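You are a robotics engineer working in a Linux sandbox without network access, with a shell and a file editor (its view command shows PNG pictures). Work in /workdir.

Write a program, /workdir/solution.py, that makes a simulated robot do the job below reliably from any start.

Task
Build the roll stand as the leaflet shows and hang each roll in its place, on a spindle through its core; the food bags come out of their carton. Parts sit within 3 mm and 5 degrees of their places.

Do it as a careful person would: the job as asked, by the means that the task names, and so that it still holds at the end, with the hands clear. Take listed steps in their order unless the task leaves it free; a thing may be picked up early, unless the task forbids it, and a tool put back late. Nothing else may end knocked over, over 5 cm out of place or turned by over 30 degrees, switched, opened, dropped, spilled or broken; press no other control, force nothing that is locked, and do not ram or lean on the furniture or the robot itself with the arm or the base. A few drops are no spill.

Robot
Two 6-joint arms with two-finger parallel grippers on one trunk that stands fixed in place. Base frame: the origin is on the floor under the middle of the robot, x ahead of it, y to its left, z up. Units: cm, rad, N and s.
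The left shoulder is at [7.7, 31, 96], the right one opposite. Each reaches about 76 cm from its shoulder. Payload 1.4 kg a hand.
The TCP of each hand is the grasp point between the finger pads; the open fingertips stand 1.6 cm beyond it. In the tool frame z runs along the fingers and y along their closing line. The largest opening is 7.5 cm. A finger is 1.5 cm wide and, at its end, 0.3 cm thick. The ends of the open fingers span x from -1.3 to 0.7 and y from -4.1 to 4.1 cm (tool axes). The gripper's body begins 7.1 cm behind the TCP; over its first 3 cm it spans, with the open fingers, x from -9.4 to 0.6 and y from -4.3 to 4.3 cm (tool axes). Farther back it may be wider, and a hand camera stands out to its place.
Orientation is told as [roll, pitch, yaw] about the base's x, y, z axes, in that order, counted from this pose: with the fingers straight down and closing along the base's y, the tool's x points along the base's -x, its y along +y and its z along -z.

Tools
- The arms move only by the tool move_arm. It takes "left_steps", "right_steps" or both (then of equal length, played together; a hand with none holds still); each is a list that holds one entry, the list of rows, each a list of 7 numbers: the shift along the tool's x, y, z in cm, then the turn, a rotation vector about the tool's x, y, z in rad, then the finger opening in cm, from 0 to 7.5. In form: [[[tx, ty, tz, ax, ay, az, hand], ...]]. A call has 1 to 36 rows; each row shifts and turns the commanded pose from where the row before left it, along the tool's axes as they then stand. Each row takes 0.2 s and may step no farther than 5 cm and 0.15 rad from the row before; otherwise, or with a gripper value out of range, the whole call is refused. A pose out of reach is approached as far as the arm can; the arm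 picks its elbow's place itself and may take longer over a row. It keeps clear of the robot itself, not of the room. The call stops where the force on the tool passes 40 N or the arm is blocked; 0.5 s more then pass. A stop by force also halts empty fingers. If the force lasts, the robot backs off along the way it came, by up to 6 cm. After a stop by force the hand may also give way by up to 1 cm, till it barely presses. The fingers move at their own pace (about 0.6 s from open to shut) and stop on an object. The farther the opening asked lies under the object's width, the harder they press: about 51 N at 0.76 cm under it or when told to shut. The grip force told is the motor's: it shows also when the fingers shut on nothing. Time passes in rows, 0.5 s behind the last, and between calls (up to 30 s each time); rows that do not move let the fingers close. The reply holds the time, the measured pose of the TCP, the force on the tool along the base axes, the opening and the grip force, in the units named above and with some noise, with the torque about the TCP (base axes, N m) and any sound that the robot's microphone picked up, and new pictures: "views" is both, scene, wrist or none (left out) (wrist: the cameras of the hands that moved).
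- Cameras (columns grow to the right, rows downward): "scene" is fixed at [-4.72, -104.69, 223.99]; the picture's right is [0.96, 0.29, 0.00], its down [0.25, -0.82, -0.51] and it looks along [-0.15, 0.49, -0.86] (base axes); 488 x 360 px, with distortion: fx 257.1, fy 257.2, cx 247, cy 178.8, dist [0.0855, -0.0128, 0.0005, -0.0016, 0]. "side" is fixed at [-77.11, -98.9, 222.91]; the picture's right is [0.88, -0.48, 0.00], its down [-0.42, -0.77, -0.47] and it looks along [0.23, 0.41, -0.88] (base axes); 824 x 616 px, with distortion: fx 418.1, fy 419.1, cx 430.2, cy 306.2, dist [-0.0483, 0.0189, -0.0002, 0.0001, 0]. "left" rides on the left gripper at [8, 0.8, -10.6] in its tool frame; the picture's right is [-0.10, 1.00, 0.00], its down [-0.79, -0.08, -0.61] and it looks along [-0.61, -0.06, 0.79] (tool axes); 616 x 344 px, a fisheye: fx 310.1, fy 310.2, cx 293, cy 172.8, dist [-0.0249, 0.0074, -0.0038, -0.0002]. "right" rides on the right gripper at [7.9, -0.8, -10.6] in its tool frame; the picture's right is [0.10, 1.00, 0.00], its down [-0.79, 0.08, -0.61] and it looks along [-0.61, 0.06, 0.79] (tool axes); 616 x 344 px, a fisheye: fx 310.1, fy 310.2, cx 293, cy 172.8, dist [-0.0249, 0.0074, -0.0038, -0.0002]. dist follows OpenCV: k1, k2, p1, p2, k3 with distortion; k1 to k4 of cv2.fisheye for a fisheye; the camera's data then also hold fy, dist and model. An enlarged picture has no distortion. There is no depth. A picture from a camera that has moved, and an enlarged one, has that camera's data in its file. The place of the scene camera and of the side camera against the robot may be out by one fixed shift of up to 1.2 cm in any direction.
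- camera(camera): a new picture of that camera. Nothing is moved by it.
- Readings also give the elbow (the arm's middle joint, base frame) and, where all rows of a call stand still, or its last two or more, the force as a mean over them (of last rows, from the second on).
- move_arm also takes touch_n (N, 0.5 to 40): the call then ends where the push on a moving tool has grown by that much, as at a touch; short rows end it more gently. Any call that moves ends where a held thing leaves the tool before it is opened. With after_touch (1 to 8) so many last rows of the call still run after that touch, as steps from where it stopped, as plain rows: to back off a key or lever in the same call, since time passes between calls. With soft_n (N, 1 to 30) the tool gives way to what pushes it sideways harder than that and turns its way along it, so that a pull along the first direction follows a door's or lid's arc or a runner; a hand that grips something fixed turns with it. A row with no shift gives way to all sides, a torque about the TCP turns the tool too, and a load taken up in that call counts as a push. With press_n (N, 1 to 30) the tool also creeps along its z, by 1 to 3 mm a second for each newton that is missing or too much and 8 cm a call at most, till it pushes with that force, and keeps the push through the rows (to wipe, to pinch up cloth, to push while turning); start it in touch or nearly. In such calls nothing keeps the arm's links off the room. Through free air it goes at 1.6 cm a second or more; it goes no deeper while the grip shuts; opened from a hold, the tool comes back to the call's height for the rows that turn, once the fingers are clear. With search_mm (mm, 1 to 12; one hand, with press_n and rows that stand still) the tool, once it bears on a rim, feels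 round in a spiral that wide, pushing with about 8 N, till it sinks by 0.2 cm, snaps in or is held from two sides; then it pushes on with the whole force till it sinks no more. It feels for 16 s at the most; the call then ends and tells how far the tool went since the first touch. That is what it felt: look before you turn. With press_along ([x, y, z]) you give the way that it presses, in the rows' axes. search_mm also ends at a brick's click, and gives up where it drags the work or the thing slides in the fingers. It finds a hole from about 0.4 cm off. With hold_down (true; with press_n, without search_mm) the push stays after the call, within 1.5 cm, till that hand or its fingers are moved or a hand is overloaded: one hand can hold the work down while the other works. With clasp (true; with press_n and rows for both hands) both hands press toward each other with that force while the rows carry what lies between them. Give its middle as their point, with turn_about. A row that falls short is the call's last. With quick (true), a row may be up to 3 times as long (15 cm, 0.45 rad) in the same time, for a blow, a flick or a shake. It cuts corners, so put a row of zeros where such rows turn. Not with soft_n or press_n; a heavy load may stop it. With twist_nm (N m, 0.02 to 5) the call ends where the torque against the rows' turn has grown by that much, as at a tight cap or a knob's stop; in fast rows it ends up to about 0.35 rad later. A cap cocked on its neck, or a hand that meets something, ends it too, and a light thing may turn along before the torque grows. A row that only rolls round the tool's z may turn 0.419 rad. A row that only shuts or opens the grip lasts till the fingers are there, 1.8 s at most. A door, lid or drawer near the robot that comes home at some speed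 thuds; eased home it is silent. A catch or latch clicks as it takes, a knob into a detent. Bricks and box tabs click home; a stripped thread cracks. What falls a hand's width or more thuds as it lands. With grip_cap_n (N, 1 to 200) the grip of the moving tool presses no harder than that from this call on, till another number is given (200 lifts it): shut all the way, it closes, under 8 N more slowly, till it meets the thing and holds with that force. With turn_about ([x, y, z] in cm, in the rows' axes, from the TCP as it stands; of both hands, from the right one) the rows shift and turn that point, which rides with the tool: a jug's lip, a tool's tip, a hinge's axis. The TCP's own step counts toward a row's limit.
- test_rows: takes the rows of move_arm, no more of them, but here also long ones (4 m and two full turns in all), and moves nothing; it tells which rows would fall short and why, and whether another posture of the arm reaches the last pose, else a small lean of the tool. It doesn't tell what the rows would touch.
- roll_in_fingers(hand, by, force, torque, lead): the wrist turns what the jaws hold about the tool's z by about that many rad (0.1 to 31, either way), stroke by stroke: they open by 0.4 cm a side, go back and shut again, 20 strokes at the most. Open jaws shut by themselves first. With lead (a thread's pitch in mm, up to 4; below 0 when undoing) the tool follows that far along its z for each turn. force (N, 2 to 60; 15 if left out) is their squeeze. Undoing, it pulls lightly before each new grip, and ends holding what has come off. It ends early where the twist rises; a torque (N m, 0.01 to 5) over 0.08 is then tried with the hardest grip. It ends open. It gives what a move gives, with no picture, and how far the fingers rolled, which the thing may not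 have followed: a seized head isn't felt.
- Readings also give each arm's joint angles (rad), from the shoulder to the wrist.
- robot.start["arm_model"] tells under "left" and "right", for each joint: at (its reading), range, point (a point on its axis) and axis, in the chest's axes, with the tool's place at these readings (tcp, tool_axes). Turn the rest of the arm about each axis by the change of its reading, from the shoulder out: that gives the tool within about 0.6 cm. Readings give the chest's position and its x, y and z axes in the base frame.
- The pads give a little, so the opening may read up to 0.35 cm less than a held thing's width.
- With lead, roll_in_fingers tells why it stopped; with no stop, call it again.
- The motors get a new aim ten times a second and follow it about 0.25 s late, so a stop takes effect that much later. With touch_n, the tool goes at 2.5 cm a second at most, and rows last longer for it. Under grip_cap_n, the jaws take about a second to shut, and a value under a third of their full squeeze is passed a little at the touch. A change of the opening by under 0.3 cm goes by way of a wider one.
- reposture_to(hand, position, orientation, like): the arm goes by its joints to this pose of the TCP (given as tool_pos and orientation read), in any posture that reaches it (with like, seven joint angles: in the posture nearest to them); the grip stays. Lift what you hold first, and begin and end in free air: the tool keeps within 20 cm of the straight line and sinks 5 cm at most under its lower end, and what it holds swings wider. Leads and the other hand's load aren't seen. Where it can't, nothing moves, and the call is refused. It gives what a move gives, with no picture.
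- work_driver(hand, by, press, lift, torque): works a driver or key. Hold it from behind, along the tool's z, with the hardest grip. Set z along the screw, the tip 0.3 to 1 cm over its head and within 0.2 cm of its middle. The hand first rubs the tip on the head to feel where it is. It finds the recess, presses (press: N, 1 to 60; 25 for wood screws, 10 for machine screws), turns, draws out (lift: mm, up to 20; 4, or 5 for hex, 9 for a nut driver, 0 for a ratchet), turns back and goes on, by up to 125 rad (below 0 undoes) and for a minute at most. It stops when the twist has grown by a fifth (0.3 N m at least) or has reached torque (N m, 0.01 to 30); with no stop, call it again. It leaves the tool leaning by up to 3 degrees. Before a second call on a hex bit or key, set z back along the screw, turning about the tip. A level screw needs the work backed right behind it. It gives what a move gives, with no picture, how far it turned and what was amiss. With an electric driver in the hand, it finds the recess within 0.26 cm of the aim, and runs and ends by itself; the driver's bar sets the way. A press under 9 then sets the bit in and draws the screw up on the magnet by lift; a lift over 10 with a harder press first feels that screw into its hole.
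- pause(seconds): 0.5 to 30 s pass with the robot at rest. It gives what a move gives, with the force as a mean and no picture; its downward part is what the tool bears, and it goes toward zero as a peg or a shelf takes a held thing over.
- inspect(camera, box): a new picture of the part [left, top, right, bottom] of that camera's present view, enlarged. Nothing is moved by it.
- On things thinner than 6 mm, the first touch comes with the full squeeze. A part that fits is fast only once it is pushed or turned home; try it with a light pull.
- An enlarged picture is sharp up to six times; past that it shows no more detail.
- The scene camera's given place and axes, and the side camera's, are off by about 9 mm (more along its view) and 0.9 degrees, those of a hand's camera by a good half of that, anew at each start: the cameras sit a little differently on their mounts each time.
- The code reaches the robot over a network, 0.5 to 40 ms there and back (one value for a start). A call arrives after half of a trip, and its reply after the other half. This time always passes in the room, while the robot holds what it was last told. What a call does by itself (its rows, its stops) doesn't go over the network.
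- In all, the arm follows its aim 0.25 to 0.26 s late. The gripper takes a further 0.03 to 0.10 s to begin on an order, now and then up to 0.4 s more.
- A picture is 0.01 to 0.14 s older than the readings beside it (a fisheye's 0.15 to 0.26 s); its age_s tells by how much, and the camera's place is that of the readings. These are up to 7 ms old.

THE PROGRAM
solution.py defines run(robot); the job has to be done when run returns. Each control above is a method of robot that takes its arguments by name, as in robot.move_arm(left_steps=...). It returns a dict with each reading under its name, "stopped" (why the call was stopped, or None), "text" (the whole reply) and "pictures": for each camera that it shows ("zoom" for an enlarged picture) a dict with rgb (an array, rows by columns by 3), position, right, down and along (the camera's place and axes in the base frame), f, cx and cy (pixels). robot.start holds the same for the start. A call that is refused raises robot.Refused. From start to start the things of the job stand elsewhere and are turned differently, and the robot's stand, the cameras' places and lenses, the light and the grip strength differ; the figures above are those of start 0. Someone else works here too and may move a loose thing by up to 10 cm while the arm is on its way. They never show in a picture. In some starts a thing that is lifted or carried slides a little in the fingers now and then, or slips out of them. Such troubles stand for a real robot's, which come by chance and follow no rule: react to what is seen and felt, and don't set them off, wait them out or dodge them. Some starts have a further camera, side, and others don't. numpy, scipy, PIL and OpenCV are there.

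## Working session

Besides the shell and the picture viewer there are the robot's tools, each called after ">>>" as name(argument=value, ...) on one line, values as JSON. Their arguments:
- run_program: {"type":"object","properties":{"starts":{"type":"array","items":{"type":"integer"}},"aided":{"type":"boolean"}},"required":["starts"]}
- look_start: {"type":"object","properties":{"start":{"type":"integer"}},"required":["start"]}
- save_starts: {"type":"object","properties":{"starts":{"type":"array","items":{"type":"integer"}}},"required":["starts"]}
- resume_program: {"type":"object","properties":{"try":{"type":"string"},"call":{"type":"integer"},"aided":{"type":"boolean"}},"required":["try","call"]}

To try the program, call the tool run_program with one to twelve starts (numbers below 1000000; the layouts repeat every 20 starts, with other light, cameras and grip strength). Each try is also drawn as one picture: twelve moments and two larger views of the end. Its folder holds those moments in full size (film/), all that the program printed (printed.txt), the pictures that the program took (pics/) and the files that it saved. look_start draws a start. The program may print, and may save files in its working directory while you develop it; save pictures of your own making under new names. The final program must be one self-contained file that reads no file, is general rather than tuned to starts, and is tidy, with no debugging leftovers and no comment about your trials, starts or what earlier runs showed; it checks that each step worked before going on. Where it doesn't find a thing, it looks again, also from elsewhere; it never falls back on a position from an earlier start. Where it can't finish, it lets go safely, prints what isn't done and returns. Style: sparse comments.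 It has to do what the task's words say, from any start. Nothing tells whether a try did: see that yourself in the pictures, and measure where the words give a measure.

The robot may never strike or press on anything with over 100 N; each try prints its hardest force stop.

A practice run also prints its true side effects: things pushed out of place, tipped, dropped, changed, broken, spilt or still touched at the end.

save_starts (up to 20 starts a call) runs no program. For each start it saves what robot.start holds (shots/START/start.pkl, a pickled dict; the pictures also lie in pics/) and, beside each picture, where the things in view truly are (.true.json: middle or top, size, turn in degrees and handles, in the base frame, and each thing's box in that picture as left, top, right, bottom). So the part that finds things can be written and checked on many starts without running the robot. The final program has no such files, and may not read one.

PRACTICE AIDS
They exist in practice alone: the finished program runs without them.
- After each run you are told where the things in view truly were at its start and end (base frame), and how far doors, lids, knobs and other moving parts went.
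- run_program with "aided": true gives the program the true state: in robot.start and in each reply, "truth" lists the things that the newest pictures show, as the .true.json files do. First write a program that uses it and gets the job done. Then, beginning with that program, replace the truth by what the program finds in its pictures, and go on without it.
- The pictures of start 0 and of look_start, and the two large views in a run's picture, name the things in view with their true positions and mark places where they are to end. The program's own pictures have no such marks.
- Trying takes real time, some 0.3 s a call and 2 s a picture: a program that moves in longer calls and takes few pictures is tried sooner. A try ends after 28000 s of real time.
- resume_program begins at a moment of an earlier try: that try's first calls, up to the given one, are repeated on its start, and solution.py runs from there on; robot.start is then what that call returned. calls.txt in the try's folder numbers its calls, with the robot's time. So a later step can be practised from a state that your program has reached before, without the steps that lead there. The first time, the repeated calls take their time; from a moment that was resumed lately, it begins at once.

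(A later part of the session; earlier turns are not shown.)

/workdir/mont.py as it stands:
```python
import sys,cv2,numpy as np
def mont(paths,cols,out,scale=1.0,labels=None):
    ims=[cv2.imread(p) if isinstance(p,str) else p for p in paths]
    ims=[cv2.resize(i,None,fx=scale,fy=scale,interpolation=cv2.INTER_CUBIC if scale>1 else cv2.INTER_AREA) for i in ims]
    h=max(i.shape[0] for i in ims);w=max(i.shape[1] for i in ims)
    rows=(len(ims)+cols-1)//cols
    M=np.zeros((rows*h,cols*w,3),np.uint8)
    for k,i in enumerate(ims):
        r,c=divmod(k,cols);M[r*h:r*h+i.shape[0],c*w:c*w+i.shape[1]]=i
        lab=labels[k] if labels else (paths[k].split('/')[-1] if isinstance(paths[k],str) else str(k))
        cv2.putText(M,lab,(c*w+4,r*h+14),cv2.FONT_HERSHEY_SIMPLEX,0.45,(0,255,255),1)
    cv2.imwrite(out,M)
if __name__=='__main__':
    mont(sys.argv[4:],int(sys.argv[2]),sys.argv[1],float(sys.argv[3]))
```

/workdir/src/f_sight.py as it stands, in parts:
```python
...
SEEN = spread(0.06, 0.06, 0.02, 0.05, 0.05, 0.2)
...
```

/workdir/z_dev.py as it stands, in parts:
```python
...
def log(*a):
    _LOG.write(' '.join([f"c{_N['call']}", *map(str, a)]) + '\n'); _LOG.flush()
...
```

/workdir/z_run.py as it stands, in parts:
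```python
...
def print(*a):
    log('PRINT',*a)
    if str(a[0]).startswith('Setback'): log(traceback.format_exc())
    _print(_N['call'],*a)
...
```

View /workdir/runs/024_start15/film.png

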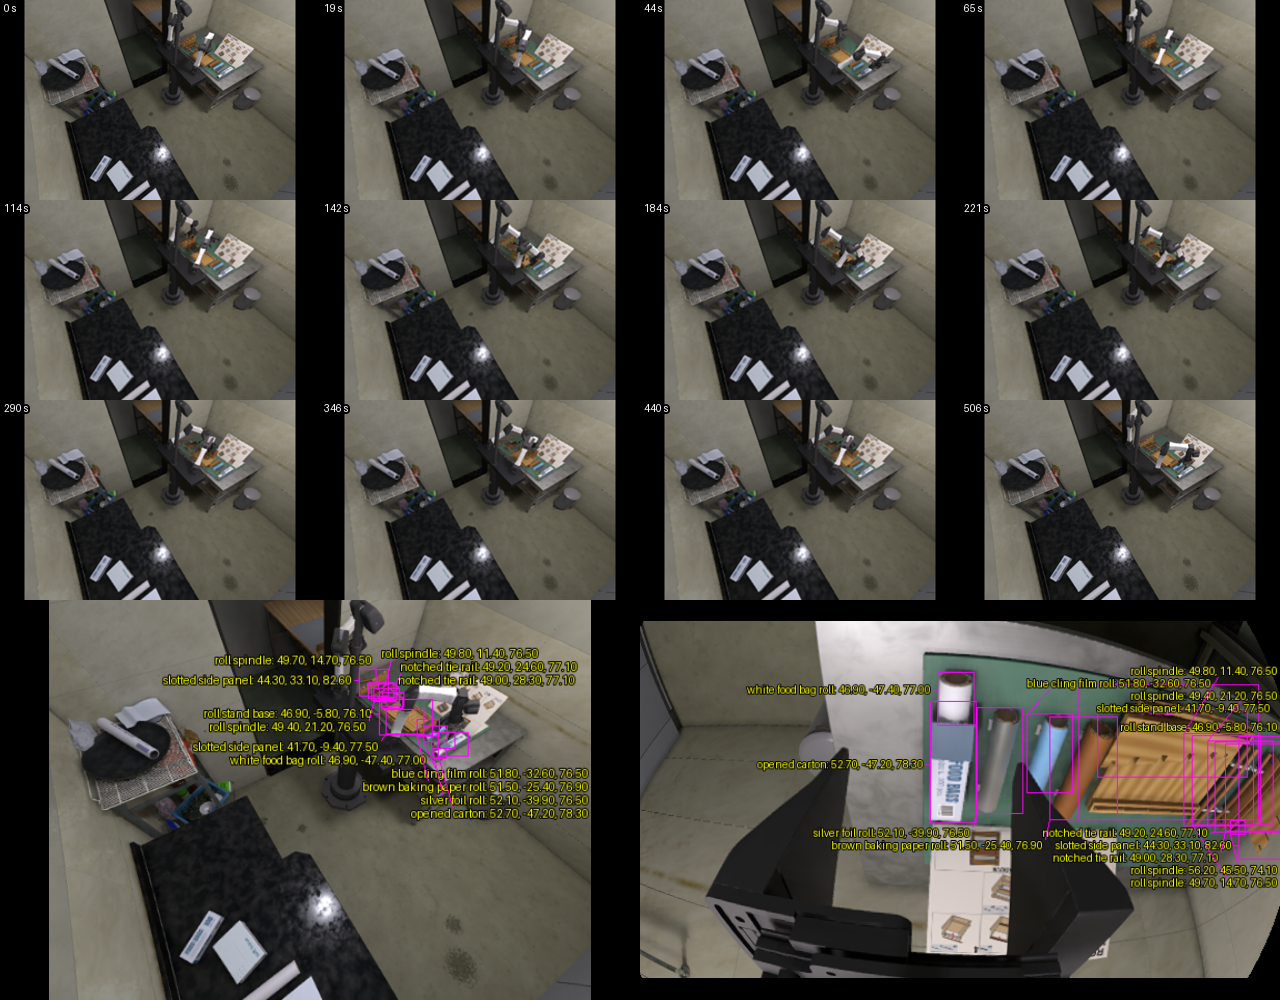

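```bash
cd /workdir && python3 lg.py 024_start15 3 47 53 | cut -c1-200; python3 mont.py v/a.jpg 2 0.8 runs/024_start15/fit014.jpg runs/024_start15/fit020.jpg
```

```text
== runs/024_start15/log.txt
47 align left (0.5,-11.2,5.3|0,-2,0) 0.50 .
47 settle left (35.3,-4,86.5|180,20,94) 0.50 14
48 recheck . .
49 fit14 1.4s 367:0.51 891:0.85
49 *left (0.28,0.63,-0.05|-0.4,0,-0.1) sd (0.11,0.08,0.09|0.2,0.1,0.1)
49 *right (0.16,-0.07,0.21|-0.2,-0.4,-0.1) sd (0.04,0.09,0.06|0.1,0.1,0.1)
49 *panel (0.16,0.04,-0.02|0.5,-1.1,-0.3) sd (0.12,0.08,0.09|0.6,0.4,0.3) 125:0.46 70:0.31
49 *base (-0.22,0.02,0.07|0.2,0,0) sd (0.08,0.06,0.05|0.1,0.2,0.2) 446:0.82 131:0.63
49 ~carton (0,-0.15,-0.04|-0.1,0,0.2) sd (0.11,0.08,0.05|0.2,0.2,0.3) 107:0.71 16:0.63
49 ~silver (-0.11,0.13,0.12|0,0.2,0) sd (0.09,0.08,0.08|0,0.4,0.3) 107:0.83 51:0.81
49 ~brown (-0.2,-0.15,0.09|0,0.3,-0.1) sd (0.08,0.07,0.06|0,0.3,0.3) 155:0.63 74:0.61
49 ~blue (-0.1,-0.11,-0.17|0,0.4,-0.2) sd (0.08,0.07,0.07|0,0.3,0.3) 100:0.83 49:0.65
49 ~white (0,0,0|0,0,0) sd (0.14,0.18,0.14|0,0.7,1) 0:0.00 0:0.00
49 ~spindle (0,0,0|0,0,0) sd (0.17,0.11,0.16|0,0.7,0.4) 0:0.00 0:0.00
49 ~spindle (0.04,-0.02,0.01|0,0,0) sd (0.14,0.11,0.13|0,0.6,0.4) 3:1.00 3:1.00
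49 fit15 1.4s 364:0.70 889:0.86
49 *left (0.56,0.56,-0.15|-0.5,-0.1,-0.2) sd (0.1,0.08,0.1|0.2,0.1,0.1)
49 *right (0.02,-0.03,0|0,-0.1,0) sd (0.03,0.07,0.05|0.1,0.1,0.1)
49 *panel (-0.07,-0.19,0.21|-1.3,-0.9,-0.3) sd (0.13,0.1,0.1|0.8,0.4,0.4) 124:0.43 70:0.30
49 *base (0.05,-0.29,0.36|-0.2,-0.3,-0.1) sd (0.06,0.07,0.06|0.2,0.2,0.2) 453:0.93 125:0.94
49 ~carton (-0.02,-0.17,-0.04|-0.1,0,0.2) sd (0.11,0.07,0.05|0.2,0.2,0.3) 106:0.71 15:0.67
49 ~silver (-0.1,0.1,0.1|0,0.2,0.1) sd (0.09,0.07,0.08|0,0.4,0.3) 106:0.84 51:0.82
49 ~brown (-0.14,-0.13,0.02|0,0.3,0) sd (0.07,0.06,0.05|0,0.3,0.3) 156:0.74 76:0.61
49 ~blue (-0.06,-0.12,-0.21|0,0.4,-0.2) sd (0.08,0.06,0.06|0,0.3,0.3) 100:0.86 50:0.71
49 ~white (0,0,0|0,0,0) sd (0.14,0.18,0.14|0,0.7,1) 0:0.00 0:0.00
49 ~spindle (0,0,0|0,0,0) sd (0.17,0.11,0.16|0,0.7,0.4) 0:0.00 0:0.00
49 ~spindle (0.04,-0.01,0.01|0,0,0) sd (0.14,0.12,0.14|0,0.7,0.5) 2:1.00 2:1.00
49 =TRUE panel (-15.5,3.4,12) tilt 3 h 13.1 err (0.7,-3.1,-0.9|-0.3)
49 =TRUE base (-3.6,0.9,1.4) tilt 0 h 2.8 err (0,-0.1,0.1|-0.3)
49 !! align the panel does not show over its place
49 PRINT Setback: the panel does not show over its place.
49 RECOVER 1 t=144
50 rise left 1.50
51 rise right 1.50
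51 seek right panel
51 sight . panel
52 recheck . . .
52 fit16 1.4s 881:0.86 333:0.66
52 *right (0.02,-0.06,0.04|0,0,0) sd (0.03,0.05,0.04|0.1,0.1,0.1)
52 *left (0.1,-0.02,-0.1|0,0,-0.1) sd (0.09,0.06,0.08|0.2,0.1,0.1)
52 *panel (-0.04,0.03,-0.02|0.2,-0.2,0.1) sd (0.12,0.08,0.08|0.6,0.5,0.3) 121:0.46 65:0.31
52 ~base (-0.11,-0.02,0.09|0.1,0,0) sd (0.05,0.06,0.05|0.1,0.2,0.1) 438:0.86 121:0.66
52 ~carton (-0.03,-0.04,-0.03|-0.1,0,0.1) sd (0.11,0.06,0.05|0.2,0.2,0.3) 89:0.85 16:0.60
52 ~silver (-0.05,-0.01,-0.03|0,0.2,0) sd (0.09,0.06,0.08|0,0.4,0.3) 107:0.79 50:0.76
52 ~brown (-0.06,-0.08,-0.01|0,0.1,-0.1) sd (0.06,0.05,0.05|0,0.2,0.2) 150:0.80 72:0.67
52 ~blue (-0.02,-0.06,-0.04|0,0,-0.2) sd (0.07,0.05,0.06|0,0.3,0.3) 103:0.85 52:0.70
52 ~white (0,0,0|0,0,0) sd (0.14,0.18,0.14|0,0.7,1) 0:0.00 0:0.00
52 ~spindle (0,0,0|0,0,0) sd (0.17,0.11,0.16|0,0.7,0.4) 0:0.00 0:0.00
52 ~spindle (0,0,0|0,0,0) sd (0.16,0.13,0.14|0,0.7,0.5) 0:0.00 0:0.00
52 fit17 3.5s 891:0.86 347:0.67
52 *right (0.01,-0.01,0.01|0,0,0) sd (0.02,0.04,0.04|0.1,0.1,0.1)
52 *left (0.05,0.01,-0.08|0,0,-0.1) sd (0.08,0.06,0.07|0.1,0.1,0.1)
52 *panel (-0.04,-0.2,0.11|-1.8,-0.5,0.2) sd (0.12,0.09,0.08|0.7,0.4,0.3) 130:0.51 72:0.34
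52 ~base (0.01,-0.02,0.03|0,0,0) sd (0.05,0.05,0.05|0.1,0.1,0.1) 449:0.86 122:0.66
52 ~carton (-0.02,-0.02,-0.02|-0.1,0,0) sd (0.11,0.06,0.05|0.2,0.2,0.2) 92:0.82 18:0.63
52 ~silver (-0.03,-0.01,-0.02|0,0.1,0) sd (0.09,0.05,0.07|0,0.4,0.2) 109:0.79 50:0.76
52 ~brown (-0.06,-0.03,-0.01|0,0.2,0) sd (0.06,0.04,0.04|0,0.2,0.2) 155:0.80 75:0.68
52 ~blue (0.01,-0.02,-0.01|0,0,-0.1) sd (0.07,0.04,0.06|0,0.3,0.3) 101:0.85 50:0.69
52 ~white (0,0,0|0,0,0) sd (0.14,0.18,0.14|0,0.7,1) 0:0.00 0:0.00
52 ~spindle (0,0,0|0,0,0) sd (0.17,0.11,0.16|0,0.7,0.4) 0:0.00 0:0.00
52 ~spindle (0,0,0|0,0,0) sd (0.16,0.13,0.14|0,0.7,0.5) 0:0.00 0:0.00
52 =TRUE panel (-15.5,3.5,11.8) tilt 2 h 12.9 err (1.2,-2.5,-1|-0.1)
52 try_place panel . . -> 0.25 (-4.7,0.6,6.3|-177,45,-178)
52 try_place panel . . -> 0.36 (-4.1,0.5,6.2|-180,40,-179)
52 try_place panel . . -> 0.21 (-2,0.1,6.4|-178,30,-178)
52 try_place panel . . -> 0.17 (-1.9,-0.1,6.3|179,22,178)
52 try_place panel . . -> 0.24 (-0.8,0,6.3|180,14,179)
52 try_place panel . . -> 0.26 (0.3,-0.1,6.6|180,11,-179)
52 try_place panel . . -> 0.32 (0.4,-0.1,6.7|180,3,180)
52 try_place panel . . -> 0.23 (3,-0.3,6.1|178,-13,-180)
52 try_place panel . . -> 0.31 (3,-0.2,5.7|179,-15,-178)
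52 try_place panel . . -> 0.32 (3.6,0.1,5.8|-179,-16,-180)
52 try_place panel . . -> 0.24 (3.2,-0.1,6|180,-25,-180)
52 try_place panel . . -> 0.36 (4.4,0.1,6.1|-180,-30,-179)
52 try_place panel . . -> 0.34 (4.2,0.1,5.6|179,-33,-180)
52 try_place panel . . -> 0.29 (4.8,0.2,4.6|177,-36,-180)
52 try_place panel . . -> 0.15 (6.1,0.4,2.8|180,-54,-178)
52 try_place panel . . -> 0.23 (6.3,0.1,1.9|179,-63,-179)
52 try_place panel . . -> 0.24 (6.6,0.1,1.4|-179,-66,180)
52 try_place panel . . -> 0.19 (7.1,0,0.6|-177,-72,177)
52 try_place panel . . -> 0.02 (6.6,0,0|179,-79,-179)
52 try_place panel . . -> 0.49 (13.3,0.5,3.2|-178,-16,-179)
52 try_place panel . . -> 0.43 (11.3,0,3.3|179,-16,-179)
52 try_place panel . . -> 0.64 (8.2,0,4.2|179,-18,179)
52 try_place panel . . -> 0.61 (7.2,-0.1,4.4|180,-19,178)
52 try_place panel . . -> 0.59 (7,-0.2,4.3|179,-19,178)
52 try_place panel . . -> 0.33 (3.6,0.1,5.8|-179,-16,180)
52 try_place panel . . -> 0.27 (1.2,0.1,6.5|-180,-17,179)
52 try_place panel . . -> 0.25 (-0.8,-0.2,6.8|179,-17,-180)
52 try_place panel . . -> 0.2 (-2.4,-0.3,7.2|179,-17,180)
52 try_place panel . . -> 0.22 (-4.4,0.2,8.5|-179,-20,178)
52 try_place panel . . -> 0.23 (-5.4,0.2,8.7|-178,-19,179)
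52 RELOCATE panel (-5.34,-0.02,0.17|-1.7,1,1.2)
52 recheck . . .
52 fit18 1.1s 882:0.90 330:0.67
52 *right (0.01,-0.01,0.01|0,0,0) sd (0.02,0.04,0.04|0.1,0.1,0.1)
52 *left (0.02,0,-0.04|0,0,-0.1) sd (0.07,0.06,0.07|0.1,0.1,0.1)
52 *panel (0.27,-0.05,-0.16|0,-0.1,-0.2) sd (0.11,0.08,0.07|0.6,0.3,0.3) 108:0.73 58:0.73
52 ~base (0.02,-0.02,0.02|0,0,0) sd (0.05,0.05,0.04|0.1,0.1,0.1) 467:0.86 123:0.65
52 ~carton (-0.01,-0.02,-0.01|-0.1,0,0) sd (0.11,0.06,0.04|0.2,0.2,0.2) 97:0.80 18:0.63
52 ~silver (-0.01,-0.01,-0.01|0,0,0) sd (0.08,0.05,0.07|0,0.3,0.2) 108:0.80 50:0.77
52 ~brown (-0.04,-0.02,0|0,0.1,-0.1) sd (0.06,0.04,0.04|0,0.2,0.2) 152:0.83 71:0.76
52 ~blue (0.01,-0.01,-0.01|0,-0.1,-0.1) sd (0.07,0.04,0.06|0,0.3,0.3) 100:0.84 49:0.66
52 ~white (0,0,0|0,0,0) sd (0.14,0.18,0.14|0,0.7,1) 0:0.00 0:0.00
52 ~spindle (0,0,0|0,0,0) sd (0.17,0.11,0.16|0,0.7,0.4) 0:0.00 0:0.00
52 ~spindle (0.04,-0.02,0.01|0,0,0) sd (0.12,0.12,0.14|0,0.7,0.5) 3:1.00 3:1.00
52 WRONG panel (-15.5,3.5,11.8) tilt 2 h 12.9 err (1.1,2.6,-1|1.1) -> True -> 1
52 seek right base
52 sight . base
53 recheck . . .
53 fit19 1.0s 871:0.90
53 *right (0.02,0,0.01|0,0,0) sd (0.03,0.04,0.04|0.1,0.1,0.1)
53 ~panel (0.03,0.02,-0.02|0.3,0.1,0) sd (0.08,0.06,0.05|0.4,0.2,0.2) 98:0.75 51:0.79
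53 *base (0.02,-0.04,0.04|0,0,0) sd (0.06,0.07,0.06|0.1,0.2,0.2) 303:0.98 89:1.00
53 ~carton (0.01,-0.01,-0.01|0,0,0) sd (0.11,0.06,0.05|0.2,0.2,0.2) 63:0.95 10:0.99
53 ~silver (-0.02,-0.01,-0.01|0,0.1,0) sd (0.09,0.06,0.1|0,0.5,0.2) 83:0.84 44:0.88
53 ~brown (-0.01,0.01,0.03|0,-0.1,0.1) sd (0.07,0.05,0.07|0,0.4,0.2) 76:0.92 52:0.88
53 ~blue (-0.01,0,0.05|0,0,0) sd (0.08,0.04,0.09|0,0.5,0.3) 72:0.80 45:0.68
53 ~white (0,0,0|0,0,0) sd (0.14,0.18,0.14|0,0.7,1) 0:0.00 0:0.00
53 ~spindle (0,0,0|0,0,0) sd (0.17,0.11,0.16|0,0.7,0.4) 0:0.00 0:0.00
53 ~spindle (0.01,0,0|0,0,0) sd (0.14,0.12,0.14|0,0.7,0.5) 1:1.00 1:1.00
53 =SEEN base (-3.6,0.9,1.4) tilt 0 h 2.8 err (-0.1,0,0.2|-0.2)
53 WRONG panel (-15.6,3.6,11.7) tilt 2 h 13.0 err (1.1,2.6,-0.9|1.1) -> True -> 1
53 STEP t=165
53 fill right panel left panel
53 insert left right panel
53 go left (35.2,-8.7,87.3|178,18,93)
```

View /workdir/v/a.jpg

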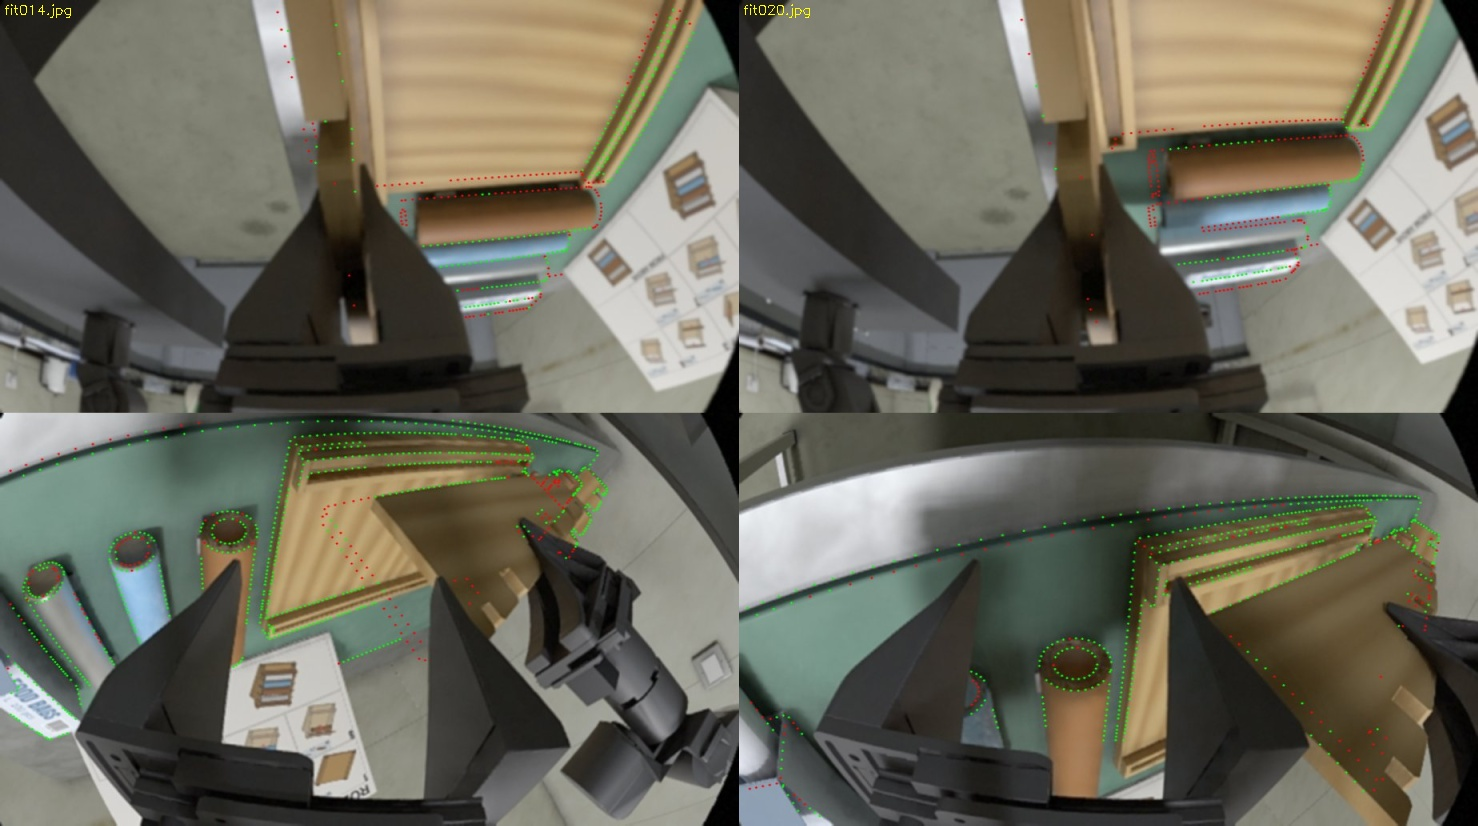

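```bash
cd /workdir && python3 lg.py 024_start15 3 0 47 | grep -E "fit[0-9]|\*left|\*camera|go left" | cut -c1-150; python3 - <<'EOF'
import re,glob,numpy as np
for f in sorted(glob.glob('runs/024_*/log.txt')):
    S=[];low=[]
    for l in open(f):
        m=re.match(r'c(\d+)\s+fit(\d+) \S+ (.*)',l)
        if m:
            for k,x in enumerate(m[3].split()):
                c,s=x.split(':');c=int(c);s=float(s)
                if c>30:
                    S.append(s)
                    if s<0.66: low.append(f"{m[2]}.{k}:{c}:{s}")
    print(f[5:16],len(S),np.percentile(S,[5,25,50,75]).round(2),' '.join(low[:14]))
EOF
```

```text
1 go left (35.5,1.3,99.7|-147,1,169) ->  off (0.16,0.12,-0.05|0.1,0,0.3) F -3,-1,-1 w 5.99
5 fit1 0.2s 134:0.90 84:0.93 86:0.90
5 *camera (0.01,0.06,-0.14|0,0,0.1) sd (0.03,0.03,0.04|0.1,0.1,0.2) -> True
5 fit2 0.2s 466:0.66
5 *left (1.05,-0.09,-0.38|0.7,-0.6,0.2) sd (0.07,0.1,0.07|0.1,0.1,0.1)
10 fit3 0.2s 138:0.96 85:0.99 84:0.88
10 *camera (-0.01,0,-0.09|0,0,-0.5) sd (0.03,0.02,0.03|0.1,0.1,0.1) -> True
10 fit4 0.5s 618:0.76
13 fit5 0.3s 59:0.98
16 fit6 0.4s 44:0.72
19 fit7 0.2s 48:0.97
22 fit8 0.1s 34:0.76
26 fit9 0.4s 269:0.72
27 go left (40.2,26.8,100.4|172,-16,92) ->  off (0.03,0.1,0.08|0.1,0.3,0.3) F -5,3,-3 w 7.5
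29 fit10 0.5s 693:0.46
29 *left (-0.46,-1.11,0.61|-1,-1,-1.1) sd (0.08,0.08,0.08|0.1,0.2,0.1)
30 go left (51.9,44.9,101.1|158,-14,110) ->  off (0.05,-0.16,0.29|0.1,0.1,-0.3) F -3,-1,-2 w 7.5
32 fit11 1.3s 507:0.87
32 *left (3.13,0.59,0.56|0.4,-0.7,0) sd (0.06,0.07,0.07|0.1,0.1,0.1)
33 go left (49.1,36.3,88.1|-180,17,-177) ->  off (-0.01,0.13,-0.14|0,0,0.1) F -1,0,0 w 7.5
36 fit12 0.4s 685:0.98
36 *left (-0.48,2.19,-0.63|1,-0.1,-0.3) sd (0.05,0.02,0.04|0.1,0.1,0.1)
36 go left (49,36.3,87.2|180,17,-177) ->  off (-0.02,0.01,-0.11|0,0.1,-0.1) F 4,0,1 w 7.5
38 fit13 0.4s 691:0.98
38 *left (0,0.1,-0.05|0.2,0,0) sd (0.04,0.01,0.03|0.1,0.1,0.1)
44 go left (35.2,-3.8,87|180,17,94)
024_start11 193 [0.78 0.84 0.88 0.94] 
024_start15 127 [0.21 0.38 0.83 0.9 ] 10.0:693:0.46 14.0:367:0.51 20.0:375:0.47 21.0:366:0.48 22.0:364:0.5 23.0:362:0.53 24.0:354:0.59 25.0:347:0.58 26.0:333:0.62 27.1:384:0.55 29.0:280:0.24 30.0:261:0.21 31.0:266:0.23 32.0:259:0.22
024_start16 144 [0.82 0.88 0.92 0.95] 
024_start19 136 [0.75 0.84 0.89 0.93] 
024_start2/ 199 [0.75 0.82 0.87 0.92] 79.0:763:0.65 81.0:472:0.62 82.0:467:0.63
024_start5/ 197 [0.78 0.83 0.87 0.92] 
024_start8/ 143 [0.79 0.87 0.91 0.95] 
024_start9/ 144 [0.8  0.86 0.9  0.95] 
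```

```bash
cd /workdir && python3 mont.py v/a.jpg 2 0.8 runs/024_start15/fit002.jpg runs/024_start15/fit004.jpg runs/024_start15/fit010.jpg runs/024_start15/fit011.jpg runs/024_start15/fit005.jpg runs/024_start15/fit006.jpg; grep -h " fit[24] " runs/02[34]_*/log.txt | awk '{printf "%s ", $4}'
```

```text
833:0.97 563:0.97 816:0.98 598:0.91 535:0.96 590:0.95 742:0.96 587:0.88 721:0.81 496:0.81 591:0.96 542:0.90 516:0.99 511:0.94 799:0.97 601:0.96 809:0.98 513:0.92 466:0.66 618:0.76 538:0.96 598:0.95 738:0.96 568:0.89 728:0.81 543:0.80 602:0.97 536:0.90 519:0.99 544:0.89 799:0.97 601:0.96 
```

View /workdir/v/a.jpg

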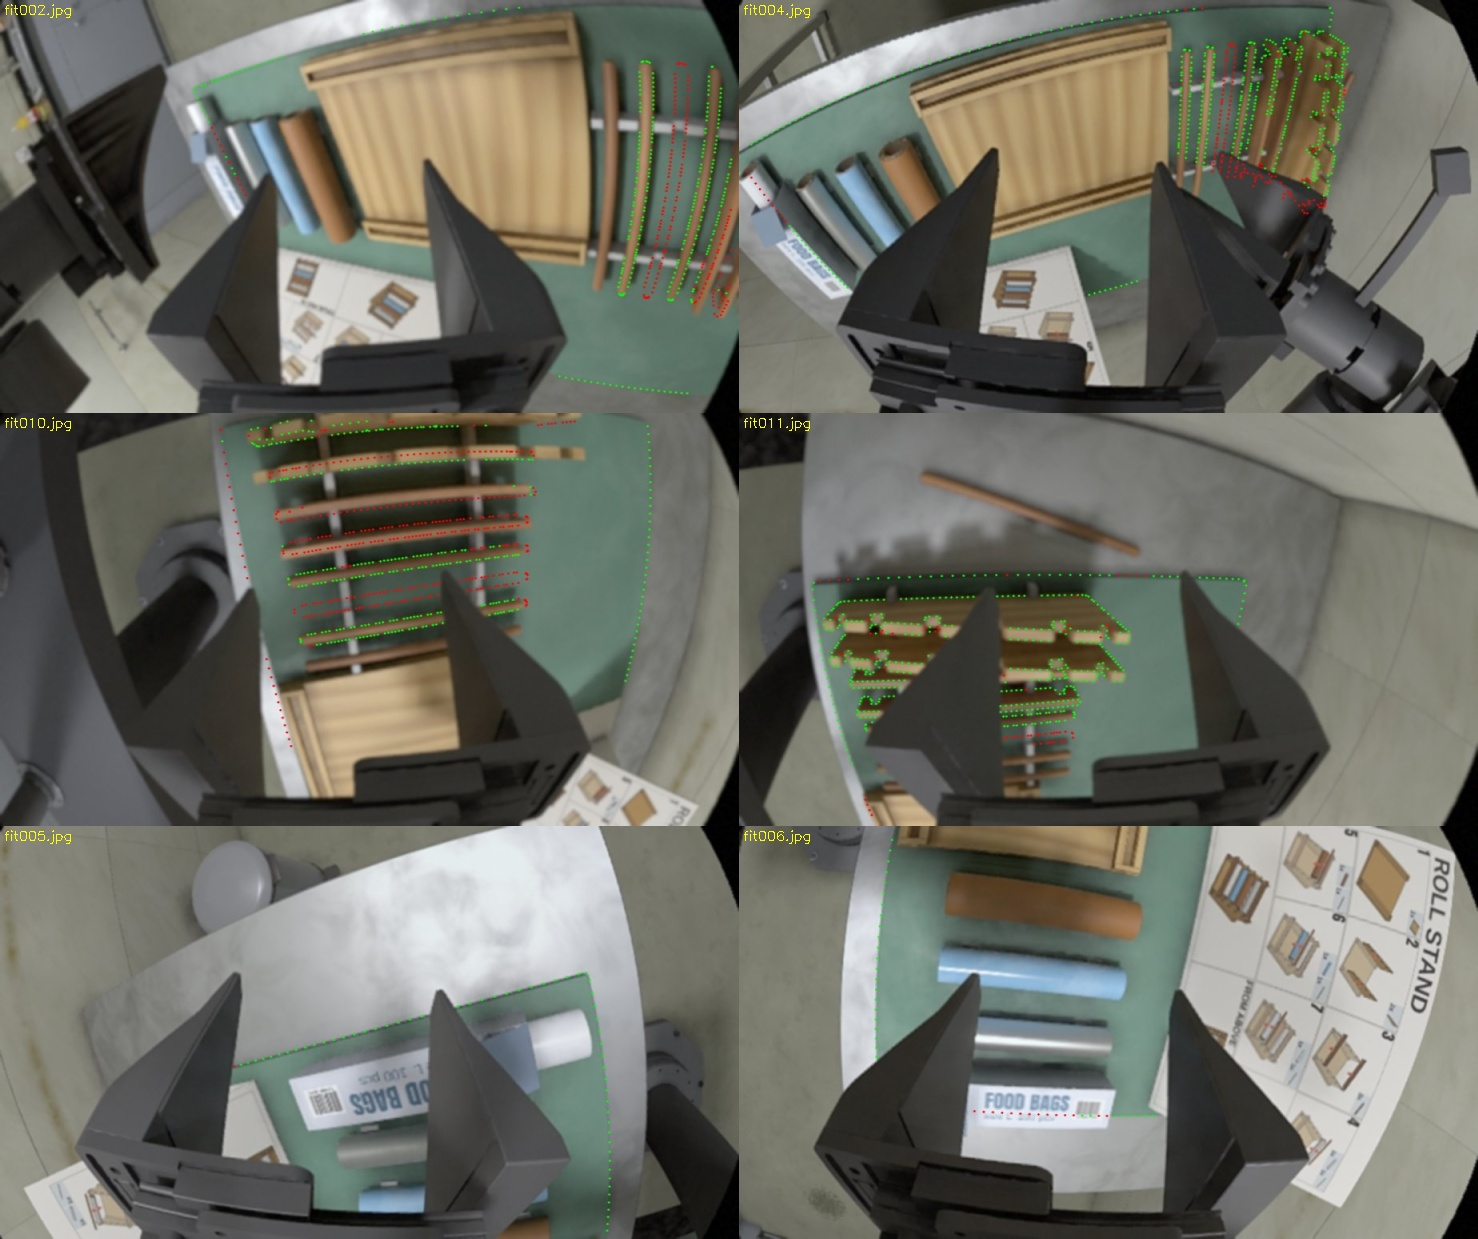

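```bash
cd /workdir && cat > st.py <<'EOF'
import re,glob,sys,numpy as np,collections
D=collections.defaultdict(list)
for f in sorted(glob.glob(f'runs/{sys.argv[1]}/log.txt')):
    last={}
    for l in open(f):
        m=re.match(r'c(\d+)\s+fit(\d+) ',l)
        if m: last={};n=m[2]
        m=re.match(r'c(\d+)\s+\*(\w+) .* (\d+):([\d.]+) (\d+):([\d.]+)$',l.rstrip())
        if m: last[m[2]]=(int(m[3]),float(m[4]),int(m[5]),float(m[6]))
        m=re.match(r'c(\d+)\s+(=SEEN|WRONG|=TRUE) (\w+) .*err \((.*)\|',l)
        if m and m[3] in last: D[m[3],m[2]].append((*last.pop(m[3]),f[9:-8]+':'+n,m[4]))
for k in sorted(D):
    a=np.array([x[:4] for x in D[k]]);e=a[a[:,2]>=5,3]
    print(k,len(a),'n',np.percentile(a[:,0],[2,50]).round(),'share',np.percentile(a[:,1],[0,2,10,50]).round(2),'ends',np.percentile(e,[0,2,10,50]).round(2) if len(e) else '')
    if k[1]!='=SEEN' and len(sys.argv)>2:
        for x in D[k][:int(sys.argv[2])]: print('     ',x)
EOF
python3 st.py '024_*' 7
```

```text
('base', '=SEEN') 371 n [162. 527.] share [0.56 0.62 0.8  0.88] ends [0.36 0.48 0.74 0.87]
('base', '=TRUE') 17 n [327. 490.] share [0.45 0.46 0.48 0.78] ends [0.3  0.31 0.35 0.78]
      (792, 0.83, 200, 0.79, 'start11:109', '-0.2,0,0.2')
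      (453, 0.93, 125, 0.94, 'start15:15', '0,-0.1,0.1')
      (357, 0.47, 114, 0.43, 'start15:33', '-0.2,0.1,0.3')
      (335, 0.49, 108, 0.42, 'start15:38', '-0.1,0,0.3')
      (335, 0.48, 113, 0.43, 'start15:43', '0,-0.1,0.3')
      (345, 0.48, 107, 0.41, 'start15:48', '0.1,-0.2,0.3')
      (330, 0.48, 96, 0.35, 'start15:53', '0.1,0,0.3')
('base', 'WRONG') 2 n [280. 316.] share [0.57 0.58 0.61 0.77] ends [0.38 0.39 0.44 0.68]
      (354, 0.57, 96, 0.38, 'start15:65', '0.6,-0.4,0.1')
      (278, 0.98, 23, 0.97, 'start15:69', '0.8,-0.4,0.2')
('blue', '=SEEN') 59 n [48. 95.] share [0.78 0.81 0.88 0.92] ends [0.64 0.71 0.81 0.92]
('brown', '=SEEN') 61 n [ 35. 100.] share [0.62 0.72 0.81 0.89] ends [0.61 0.71 0.84 0.91]
('brown', '=TRUE') 3 n [29. 87.] share [0.71 0.71 0.73 0.82] ends [0.88 0.88 0.89 0.93]
      (111, 0.82, 59, 0.93, 'start2:56', '0.1,-0.2,0.2')
      (27, 0.71, 7, 0.94, 'start5:98', '-0.2,0,0.2')
      (87, 0.83, 17, 0.88, 'start8:73', '-0.1,-0.1,0.1')
('brown', 'WRONG') 1 n [40. 40.] share [0.9 0.9 0.9 0.9] ends [0.79 0.79 0.79 0.79]
      (40, 0.9, 16, 0.79, 'start5:100', '-0.1,-0.7,0.8')
('carton', '=SEEN') 22 n [ 77. 138.] share [0.76 0.76 0.79 0.86] ends [0.49 0.56 0.67 0.84]
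('panel', '=SEEN') 137 n [ 45. 132.] share [0.63 0.69 0.85 0.94] ends [0.46 0.49 0.8  0.93]
('panel', '=TRUE') 12 n [  1. 139.] share [0.   0.08 0.38 0.75] ends [0.3  0.31 0.34 0.66]
      (5, 0.8, 3, 0.67, 'start11:109', '0,0,0.1')
      (124, 0.43, 70, 0.3, 'start15:15', '0.7,-3.1,-0.9')
      (130, 0.51, 72, 0.34, 'start15:17', '1.2,-2.5,-1')
      (134, 0.64, 67, 0.5, 'start15:33', '0.3,-0.3,0')
      (146, 0.74, 68, 0.66, 'start15:38', '0.3,-0.3,0.1')
      (154, 0.76, 71, 0.67, 'start15:43', '0.5,-0.2,0.1')
      (144, 0.76, 71, 0.68, 'start15:48', '0.5,-0.1,0.1')
('panel', 'WRONG') 10 n [64. 86.] share [0.59 0.59 0.6  0.67] ends [0.66 0.67 0.7  0.71]
      (108, 0.73, 58, 0.73, 'start15:18', '1.1,2.6,-1')
      (109, 0.6, 53, 0.71, 'start15:20', '1.4,2.9,-1.1')
      (88, 0.7, 49, 0.71, 'start15:21', '1.3,2.9,-1.3')
      (83, 0.68, 46, 0.71, 'start15:22', '1.4,3.1,-1.4')
      (89, 0.66, 48, 0.66, 'start15:23', '1.4,3.1,-1.4')
      (73, 0.66, 51, 0.74, 'start15:24', '1.4,3.3,-1')
      (71, 0.68, 47, 0.71, 'start15:25', '1.5,3.6,-1')
('rail', '=SEEN') 104 n [ 32. 118.] share [0.79 0.83 0.9  0.96] ends [0.41 0.58 0.68 0.88]
('rail', '=TRUE') 1 n [3. 3.] share [1. 1. 1. 1.] ends 
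      (3, 1.0, 3, 1.0, 'start5:108', '0,-0.1,0')
('silver', '=SEEN') 59 n [31. 88.] share [0.56 0.61 0.63 0.79] ends [0.6  0.68 0.74 0.86]
('silver', '=TRUE') 4 n [80. 99.] share [0.43 0.43 0.44 0.49] ends [0.51 0.51 0.53 0.69]
      (79, 0.91, 56, 0.87, 'start5:44', '-0.2,-0.1,0.1')
      (94, 0.43, 20, 0.51, 'start5:103', '-0.3,-0.1,0.1')
      (104, 0.47, 24, 0.8, 'start5:105', '-0.3,-0.1,0.1')
      (109, 0.51, 22, 0.58, 'start8:76', '-0.1,0,0.1')
('silver', 'WRONG') 1 n [65. 65.] share [0.79 0.79 0.79 0.79] ends [0.48 0.48 0.48 0.48]
      (65, 0.79, 14, 0.48, 'start19:39', '-1.8,0.1,0.1')
('spindle', '=SEEN') 186 n [ 9. 23.] share [0.64 0.7  0.81 0.94] ends [0.4  0.56 0.77 1.  ]
('spindle', '=TRUE') 15 n [ 5. 66.] share [0.02 0.02 0.03 0.5 ] ends [0.01 0.01 0.01 0.79]
      (62, 0.47, 11, 0.79, 'start11:85', '0,4.3,-10.4')
      (71, 0.51, 10, 0.9, 'start11:88', '0.1,6,-11')
      (71, 0.5, 12, 0.96, 'start11:90', '-0.2,6.7,-11.9')
      (125, 0.21, 16, 0.82, 'start11:92', '0.5,6,-12.4')
      (7, 0.86, 0, 0.0, 'start2:56', '-0.1,-0.3,0.1')
      (66, 0.05, 13, 0.01, 'start2:78', '3,17.9,-6.5')
      (135, 0.04, 12, 0.01, 'start2:80', '3,17.9,-6.5')
('spindle', 'WRONG') 4 n [15. 54.] share [0.55 0.55 0.55 0.58] ends [0.72 0.72 0.73 0.86]
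      (13, 0.72, 13, 0.72, 'start11:80', '-0.3,0.2,0.7')
      (42, 0.61, 12, 0.96, 'start11:81', '0.1,4.3,-10.5')
      (66, 0.55, 9, 1.0, 'start11:86', '0.1,6,-11')
      (79, 0.56, 23, 0.75, 'start5:45', '-1.4,0.4,1')
('white', '=SEEN') 72 n [35. 97.] share [0.61 0.7  0.78 0.9 ] ends [0.54 0.59 0.76 0.88]
('white', 'WRONG') 1 n [88. 88.] share [0.81 0.81 0.81 0.81] ends [0.81 0.81 0.81 0.81]
      (88, 0.81, 77, 0.81, 'start11:82', '-0.6,0,1.2')
```

```bash
cd /workdir && for s in 2 5 8 9 11 16 19; do python3 lg.py 024_start$s 0 | grep -E "==|MOVED|RACK.*False|FOUND|RELOC|Setback|forget|put_" | cut -c1-130 | awk '!($2=="FOUND" && $1<40 && $3!="spindle")'; done
```

```text
== runs/024_start2/log.txt
31 RACK spindle (0,24.5,1.8|0,0,0) False
31 FOUND spindle (0,21.2,1.8|0,0,0)
60 MOVED slotted side panel 0,11.2,7.7 tilt 0 near 0,38.7,6.2
87 MOVED slotted side panel 0,-11.2,7.7 tilt 0 near 0,11.2,7.7
151 MOVED notched tie rail 12.1,0,11.6 tilt 0 near -0.1,31.1,2.4
179 MOVED notched tie rail -12.3,0,6.2 tilt 0 near 12.1,0,11.6
221 MOVED roll spindle 8.3,0.2,10.7 tilt 105 near 0,17.9,1.8
229 MOVED silver foil roll 8.3,0,10 tilt 12 near 0,-33.4,1.8
269 MOVED roll spindle 2.8,0.2,9.5 tilt 45 near 8.3,0.2,10.7
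277 MOVED roll spindle 2.7,0,9.5 tilt 15 near 2.8,0.2,9.5
285 MOVED brown baking paper roll 2.5,0.1,8.8 tilt 6 near 0,-18.8,2.2
299 forget spindle
299 PRINT Setback: the spindle is not where it was.
309 FOUND spindle (0,17.9,1.9|0,0,0)
338 MOVED roll spindle -3,0,8.3 tilt 28 near 2.7,0,9.5
345 MOVED blue cling film roll -3,0.1,7.6 tilt 6 near 0,-26.1,1.8
363 MOVED white food bag roll -8.9,-40.9,2.3 tilt 0 near -5.6,-40.7,2.3
376 RELOCATE spindle (0,0,0|0,0,0) -> False
378 RELOCATE spindle (0,0,0|0,0,0) -> False
380 RELOCATE spindle (0,0,0|0,0,0) -> False
382 RELOCATE spindle (0,0,0|0,0,0) -> False -> 0
382 forget spindle
382 PRINT Setback: the spindle is not where it was.
395 FOUND spindle (0.8,50.7,-0.6|0,0,-2)
428 MOVED roll spindle -8.4,0.2,7 tilt 105 near -3,0,8.3
456 PRINT Setback: the spindle of the white roll does not settle in its slots.
460 put_back right
460 put_down right
469 MOVED white food bag roll -2.4,-26.2,2 tilt 0 near -5.6,-40.7,2.3
469 MOVED roll spindle -2.1,-26.2,1.3 tilt 94 near -3,0,8.3
504 MOVED white food bag roll -8.5,-0.1,6.3 tilt 6 near -2.4,-26.2,2
== runs/024_start5/log.txt
66 MOVED slotted side panel -0.5,-8.6,7.7 tilt 0 near -0.1,38.7,6.2
92 MOVED slotted side panel 0.1,13.8,7.7 tilt 0 near -0.5,-8.6,7.7
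128 MOVED notched tie rail 11.8,2.4,11.6 tilt 0 near -0.1,31.1,2.4
132 RELOCATE rail (0.04,0,0.01|0,0,0) -> True -> 1
154 MOVED notched tie rail -12.6,2.9,6.2 tilt 0 near 11.8,2.4,11.6
177 PRINT Setback: the silver roll or its spindle has shifted in the fingers.
205 MOVED roll spindle 8.1,2.5,10.7 tilt 15 near 0,17.9,1.8
215 MOVED silver foil roll 8.2,2.5,10.1 tilt 33 near 0.1,-33.4,1.8
260 MOVED roll spindle 2.3,2.7,9.5 tilt 75 near 8.1,2.5,10.7
268 MOVED roll spindle 2.4,2.4,9.5 tilt 105 near 2.3,2.7,9.5
283 MOVED brown baking paper roll 2.5,2.7,8.8 tilt 12 near 0,-18.8,2.2
331 MOVED roll spindle -3.1,2.9,8.3 tilt 75 near 2.3,2.7,9.5
338 MOVED blue cling film roll -3.2,3,7.6 tilt 11 near 0.1,-26.1,1.8
344 PRINT Setback: the blue roll does not sit in its place.
347 RELOCATE base (0,-0.01,0.01|0,-0.1,-0.1) -> True -> 1
374 MOVED blue cling film roll -3.2,2.6,7.5 tilt 39 near -3.2,3,7.6
385 put_down right
397 MOVED white food bag roll -2.8,-37.6,2.3 tilt 0 near -5.4,-40.7,2.3
397 MOVED opened carton -0.9,-32.2,3.6 tilt 0 near 0.3,-40.7,3.6
411 MOVED white food bag roll -3.6,-40.9,2.3 tilt 0 near -5.4,-40.7,2.3
455 MOVED roll spindle -8.9,2.9,7 tilt 15 near -3.1,2.9,8.3
461 MOVED white food bag roll -8.7,2.8,6.3 tilt 29 near -2.8,-37.6,2.3
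470 put_down right
== runs/024_start8/log.txt
70 MOVED slotted side panel 0,-11.2,7.7 tilt 0 near 0,38.7,6.2
101 MOVED slotted side panel 0.1,11.2,7.7 tilt 0 near 0,-11.2,7.7
116 RELOCATE rail (-0.15,0.02,-0.01|0.3,0,0) -> True -> 1
139 MOVED notched tie rail 12.3,0,11.6 tilt 0 near 0,31.1,2.4
166 MOVED notched tie rail -12.1,0,6.2 tilt 0 near 12.3,0,11.6
207 MOVED roll spindle 8.6,-0.1,10.7 tilt 15 near 0,17.9,1.8
217 MOVED silver foil roll 8.4,0.1,10.1 tilt 10 near -0.1,-33.4,1.8
262 MOVED roll spindle 2.9,0.2,9.5 tilt 15 near 8.6,-0.1,10.7
272 MOVED brown baking paper roll 2.8,0,8.8 tilt 6 near 0,-18.8,2.2
313 MOVED roll spindle -2.8,0.1,8.3 tilt 63 near 2.9,0.2,9.5
323 MOVED blue cling film roll -2.8,0,7.6 tilt 7 near -0.1,-26.1,1.8
367 MOVED roll spindle -8.3,0.2,7 tilt 15 near -2.8,0.1,8.3
377 MOVED white food bag roll -8.5,0.1,6.3 tilt 88 near -2.4,-51.5,0.9
377 MOVED roll spindle -8.5,0.2,7 tilt 28 near -8.3,0.2,7
== runs/024_start9/log.txt
56 MOVED slotted side panel 0.1,-11.2,7.7 tilt 0 near 0,38.7,6.2
80 MOVED slotted side panel 0.1,11.2,7.7 tilt 0 near 0.1,-11.2,7.7
84 RELOCATE rail (-0.07,0,0.02|0,0,0) -> True -> 1
105 MOVED notched tie rail 12.3,0,11.6 tilt 0 near 0,31.1,2.4
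109 RELOCATE rail (-0.08,0,0.04|0,0,0) -> True -> 1
132 MOVED notched tie rail -12.1,0,6.2 tilt 0 near 12.3,0,11.6
145 RELOCATE spindle (0.27,0,-0.13|0,-0.1,0) -> True -> 1
191 MOVED roll spindle 8.5,0.1,10.7 tilt 105 near 0,17.9,1.8
199 MOVED silver foil roll 8.6,0.2,10 tilt 16 near 0,-33.4,1.8
259 MOVED roll spindle 2.9,0.3,9.5 tilt 75 near 8.5,0.1,10.7
265 MOVED roll spindle 2.8,0,9.5 tilt 75 near 2.9,0.3,9.5
273 MOVED brown baking paper roll 2.8,0,8.8 tilt 11 near 0,-18.8,2.2
287 RELOCATE spindle (0.1,0,-0.04|0,-0.1,0) -> True -> 1
331 MOVED roll spindle -2.8,0.2,8.3 tilt 122 near 2.8,0,9.5
340 MOVED blue cling film roll -2.8,0,7.6 tilt 6 near 7.3,-25.9,1.8
350 put_down right
362 MOVED white food bag roll -2.4,-38.3,2.3 tilt 0 near -5.5,-40.7,2.3
362 MOVED opened carton -0.8,-32.8,3.6 tilt 0 near 0.2,-40.7,3.6
377 MOVED white food bag roll -3.2,-41.6,2.3 tilt 0 near -5.5,-40.7,2.3
389 RELOCATE spindle (0.1,0,-0.05|0,-0.1,0) -> True -> 1
431 MOVED roll spindle -8.3,0.2,7 tilt 165 near -2.8,0.2,8.3
438 MOVED white food bag roll -8.3,0.3,6.4 tilt 12 near -2.4,-38.3,2.3
448 put_down right
== runs/024_start11/log.txt
57 MOVED slotted side panel 0.1,-11.2,7.7 tilt 0 near 0,38.7,6.2
87 MOVED slotted side panel 0.1,11.2,7.7 tilt 0 near 0.1,-11.2,7.7
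87 forget rail
87 PRINT Setback: no hand can bring the rail to its place.
93 FOUND rail (0,31.1,0.8|0,0,0)
93 forget rail
93 PRINT Setback: no hand can bring the rail to its place.
99 FOUND rail (0,35,0.8|0,0,0)
159 MOVED notched tie rail 12.3,-0.1,11.6 tilt 0 near -0.1,31.1,2.4
165 RELOCATE rail (-0.07,0,0.04|0,0,0) -> True -> 1
186 MOVED notched tie rail -12.2,0,6.2 tilt 0 near 12.3,-0.1,11.6
230 MOVED roll spindle 8.5,0,10.7 tilt 105 near 0,17.9,1.8
240 MOVED silver foil roll 8.4,0.4,10.1 tilt 41 near 0,-33.4,1.8
246 PRINT Setback: the silver roll does not sit in its place.
249 RELOCATE base (0.15,0.01,-0.14|-0.1,-0.6,-0.1) -> True -> 1
280 MOVED silver foil roll 8.4,0,10.1 tilt 56 near 8.4,0.4,10.1
322 MOVED roll spindle 2.8,0.2,9.5 tilt 20 near 8.5,0,10.7
359 MOVED brown baking paper roll 2.6,0.1,8.8 tilt 2 near 0,-18.8,2.2
403 MOVED roll spindle -2.9,-0.1,8.3 tilt 15 near 2.8,0.2,9.5
411 MOVED blue cling film roll -2.9,0.1,7.6 tilt 10 near 0,-26.1,1.8
440 PRINT Setback: the spindle does not run into the white roll.
443 RELOCATE spindle (-4.93,-0.5,-10.66|-0.5,54.9,-1.8)
444 MOVED roll spindle -9.1,3.5,11.6 tilt 9 near -2.9,-0.1,8.3
445 PRINT Setback: the hands find no place to thread the white roll.
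449 MOVED roll spindle -8.9,3.9,24.6 tilt 9 near -9.1,3.5,11.6
449 RELOCATE spindle (0.55,0.29,1.54|0,4.2,-0.9)
449 put_back left
449 put_down left
450 PRINT Setback: no free way for the left hand.
453 MOVED roll spindle -8.9,3.9,26.7 tilt 9 near -8.9,3.9,24.6
453 RELOCATE spindle (-0.31,-0.25,1.09|0,7.6,0.8)
455 MOVED roll spindle -8.9,4.7,27.9 tilt 11 near -8.9,3.9,26.7
455 RELOCATE spindle (6.91,-0.72,-12|-0.1,-64.5,4.1)
480 MOVED roll spindle -8.4,0.2,7 tilt 75 near -2.9,-0.1,8.3
488 MOVED white food bag roll -8.5,0.1,6.4 tilt 11 near -4.8,-51.5,0.8
== runs/024_start16/log.txt
68 MOVED slotted side panel 0.1,-11.2,7.7 tilt 0 near -0.1,38.7,6.2
94 MOVED slotted side panel 0.1,11.1,7.7 tilt 0 near 0.1,-11.2,7.7
98 RELOCATE rail (-0.04,0,0.04|0,0,0) -> True -> 1
136 MOVED notched tie rail 12.2,0,11.6 tilt 0 near 0,31.1,2.4
161 MOVED notched tie rail -12.3,-0.1,6.2 tilt 0 near 12.2,0,11.6
201 MOVED roll spindle 8.2,0.3,10.7 tilt 15 near 0,17.9,1.8
211 MOVED silver foil roll 8.4,0,10 tilt 3 near -4.1,-51.6,0.6
251 MOVED roll spindle 2.8,0.3,9.5 tilt 15 near 8.2,0.3,10.7
268 MOVED brown baking paper roll 2.7,0,8.8 tilt 11 near 0,-18.8,2.2
310 MOVED roll spindle -2.9,0,8.3 tilt 105 near 2.8,0.3,9.5
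318 MOVED blue cling film roll -2.8,0,7.6 tilt 12 near -2.9,-30.9,1.8
328 put_down right
340 MOVED white food bag roll 0.4,-40.6,2.3 tilt 0 near -5.4,-40.7,2.3
340 MOVED opened carton 6,-39.7,3.6 tilt 0 near 0.3,-40.7,3.6
355 MOVED white food bag roll -3.2,-41.3,2.3 tilt 0 near -5.4,-40.7,2.3
396 MOVED roll spindle -8.4,0,7 tilt 45 near -2.9,0,8.3
405 MOVED white food bag roll -8.5,-0.1,6.3 tilt 6 near -5.4,-40.7,2.3
415 put_down right
== runs/024_start19/log.txt
61 MOVED slotted side panel 0.1,-11.2,7.7 tilt 0 near 0,38.7,6.2
86 MOVED slotted side panel 0,11.2,7.7 tilt 0 near 0.1,-11.2,7.7
90 RELOCATE rail (0.03,0,-0.02|0,0,0) -> True -> 1
112 MOVED notched tie rail 12.2,0,11.6 tilt 0 near 0,31.1,2.4
116 RELOCATE rail (0.01,0,0|0,0,0) -> True -> 1
136 MOVED notched tie rail -12.2,0,6.2 tilt 0 near 12.2,0,11.6
164 RELOCATE silver (-1.28,0,0.16|0,-0.2,0.1)
195 MOVED roll spindle 8.4,0.1,10.7 tilt 135 near 0,17.9,1.8
201 MOVED silver foil roll 8.4,-0.1,10 tilt 10 near -0.6,-48.1,0.6
257 MOVED roll spindle 2.8,0,9.5 tilt 15 near 8.4,0.1,10.7
263 MOVED brown baking paper roll 2.8,0.1,8.8 tilt 12 near 0,-18.8,2.2
321 MOVED roll spindle -2.8,0.2,8.3 tilt 45 near 2.8,0,9.5
329 MOVED blue cling film roll -2.9,0.1,7.6 tilt 1 near 0,-26.1,1.8
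387 MOVED roll spindle -8.3,-0.1,7 tilt 165 near -2.8,0.2,8.3
394 MOVED white food bag roll -8.2,-0.1,6.4 tilt 10 near -14.6,-41.3,2
```

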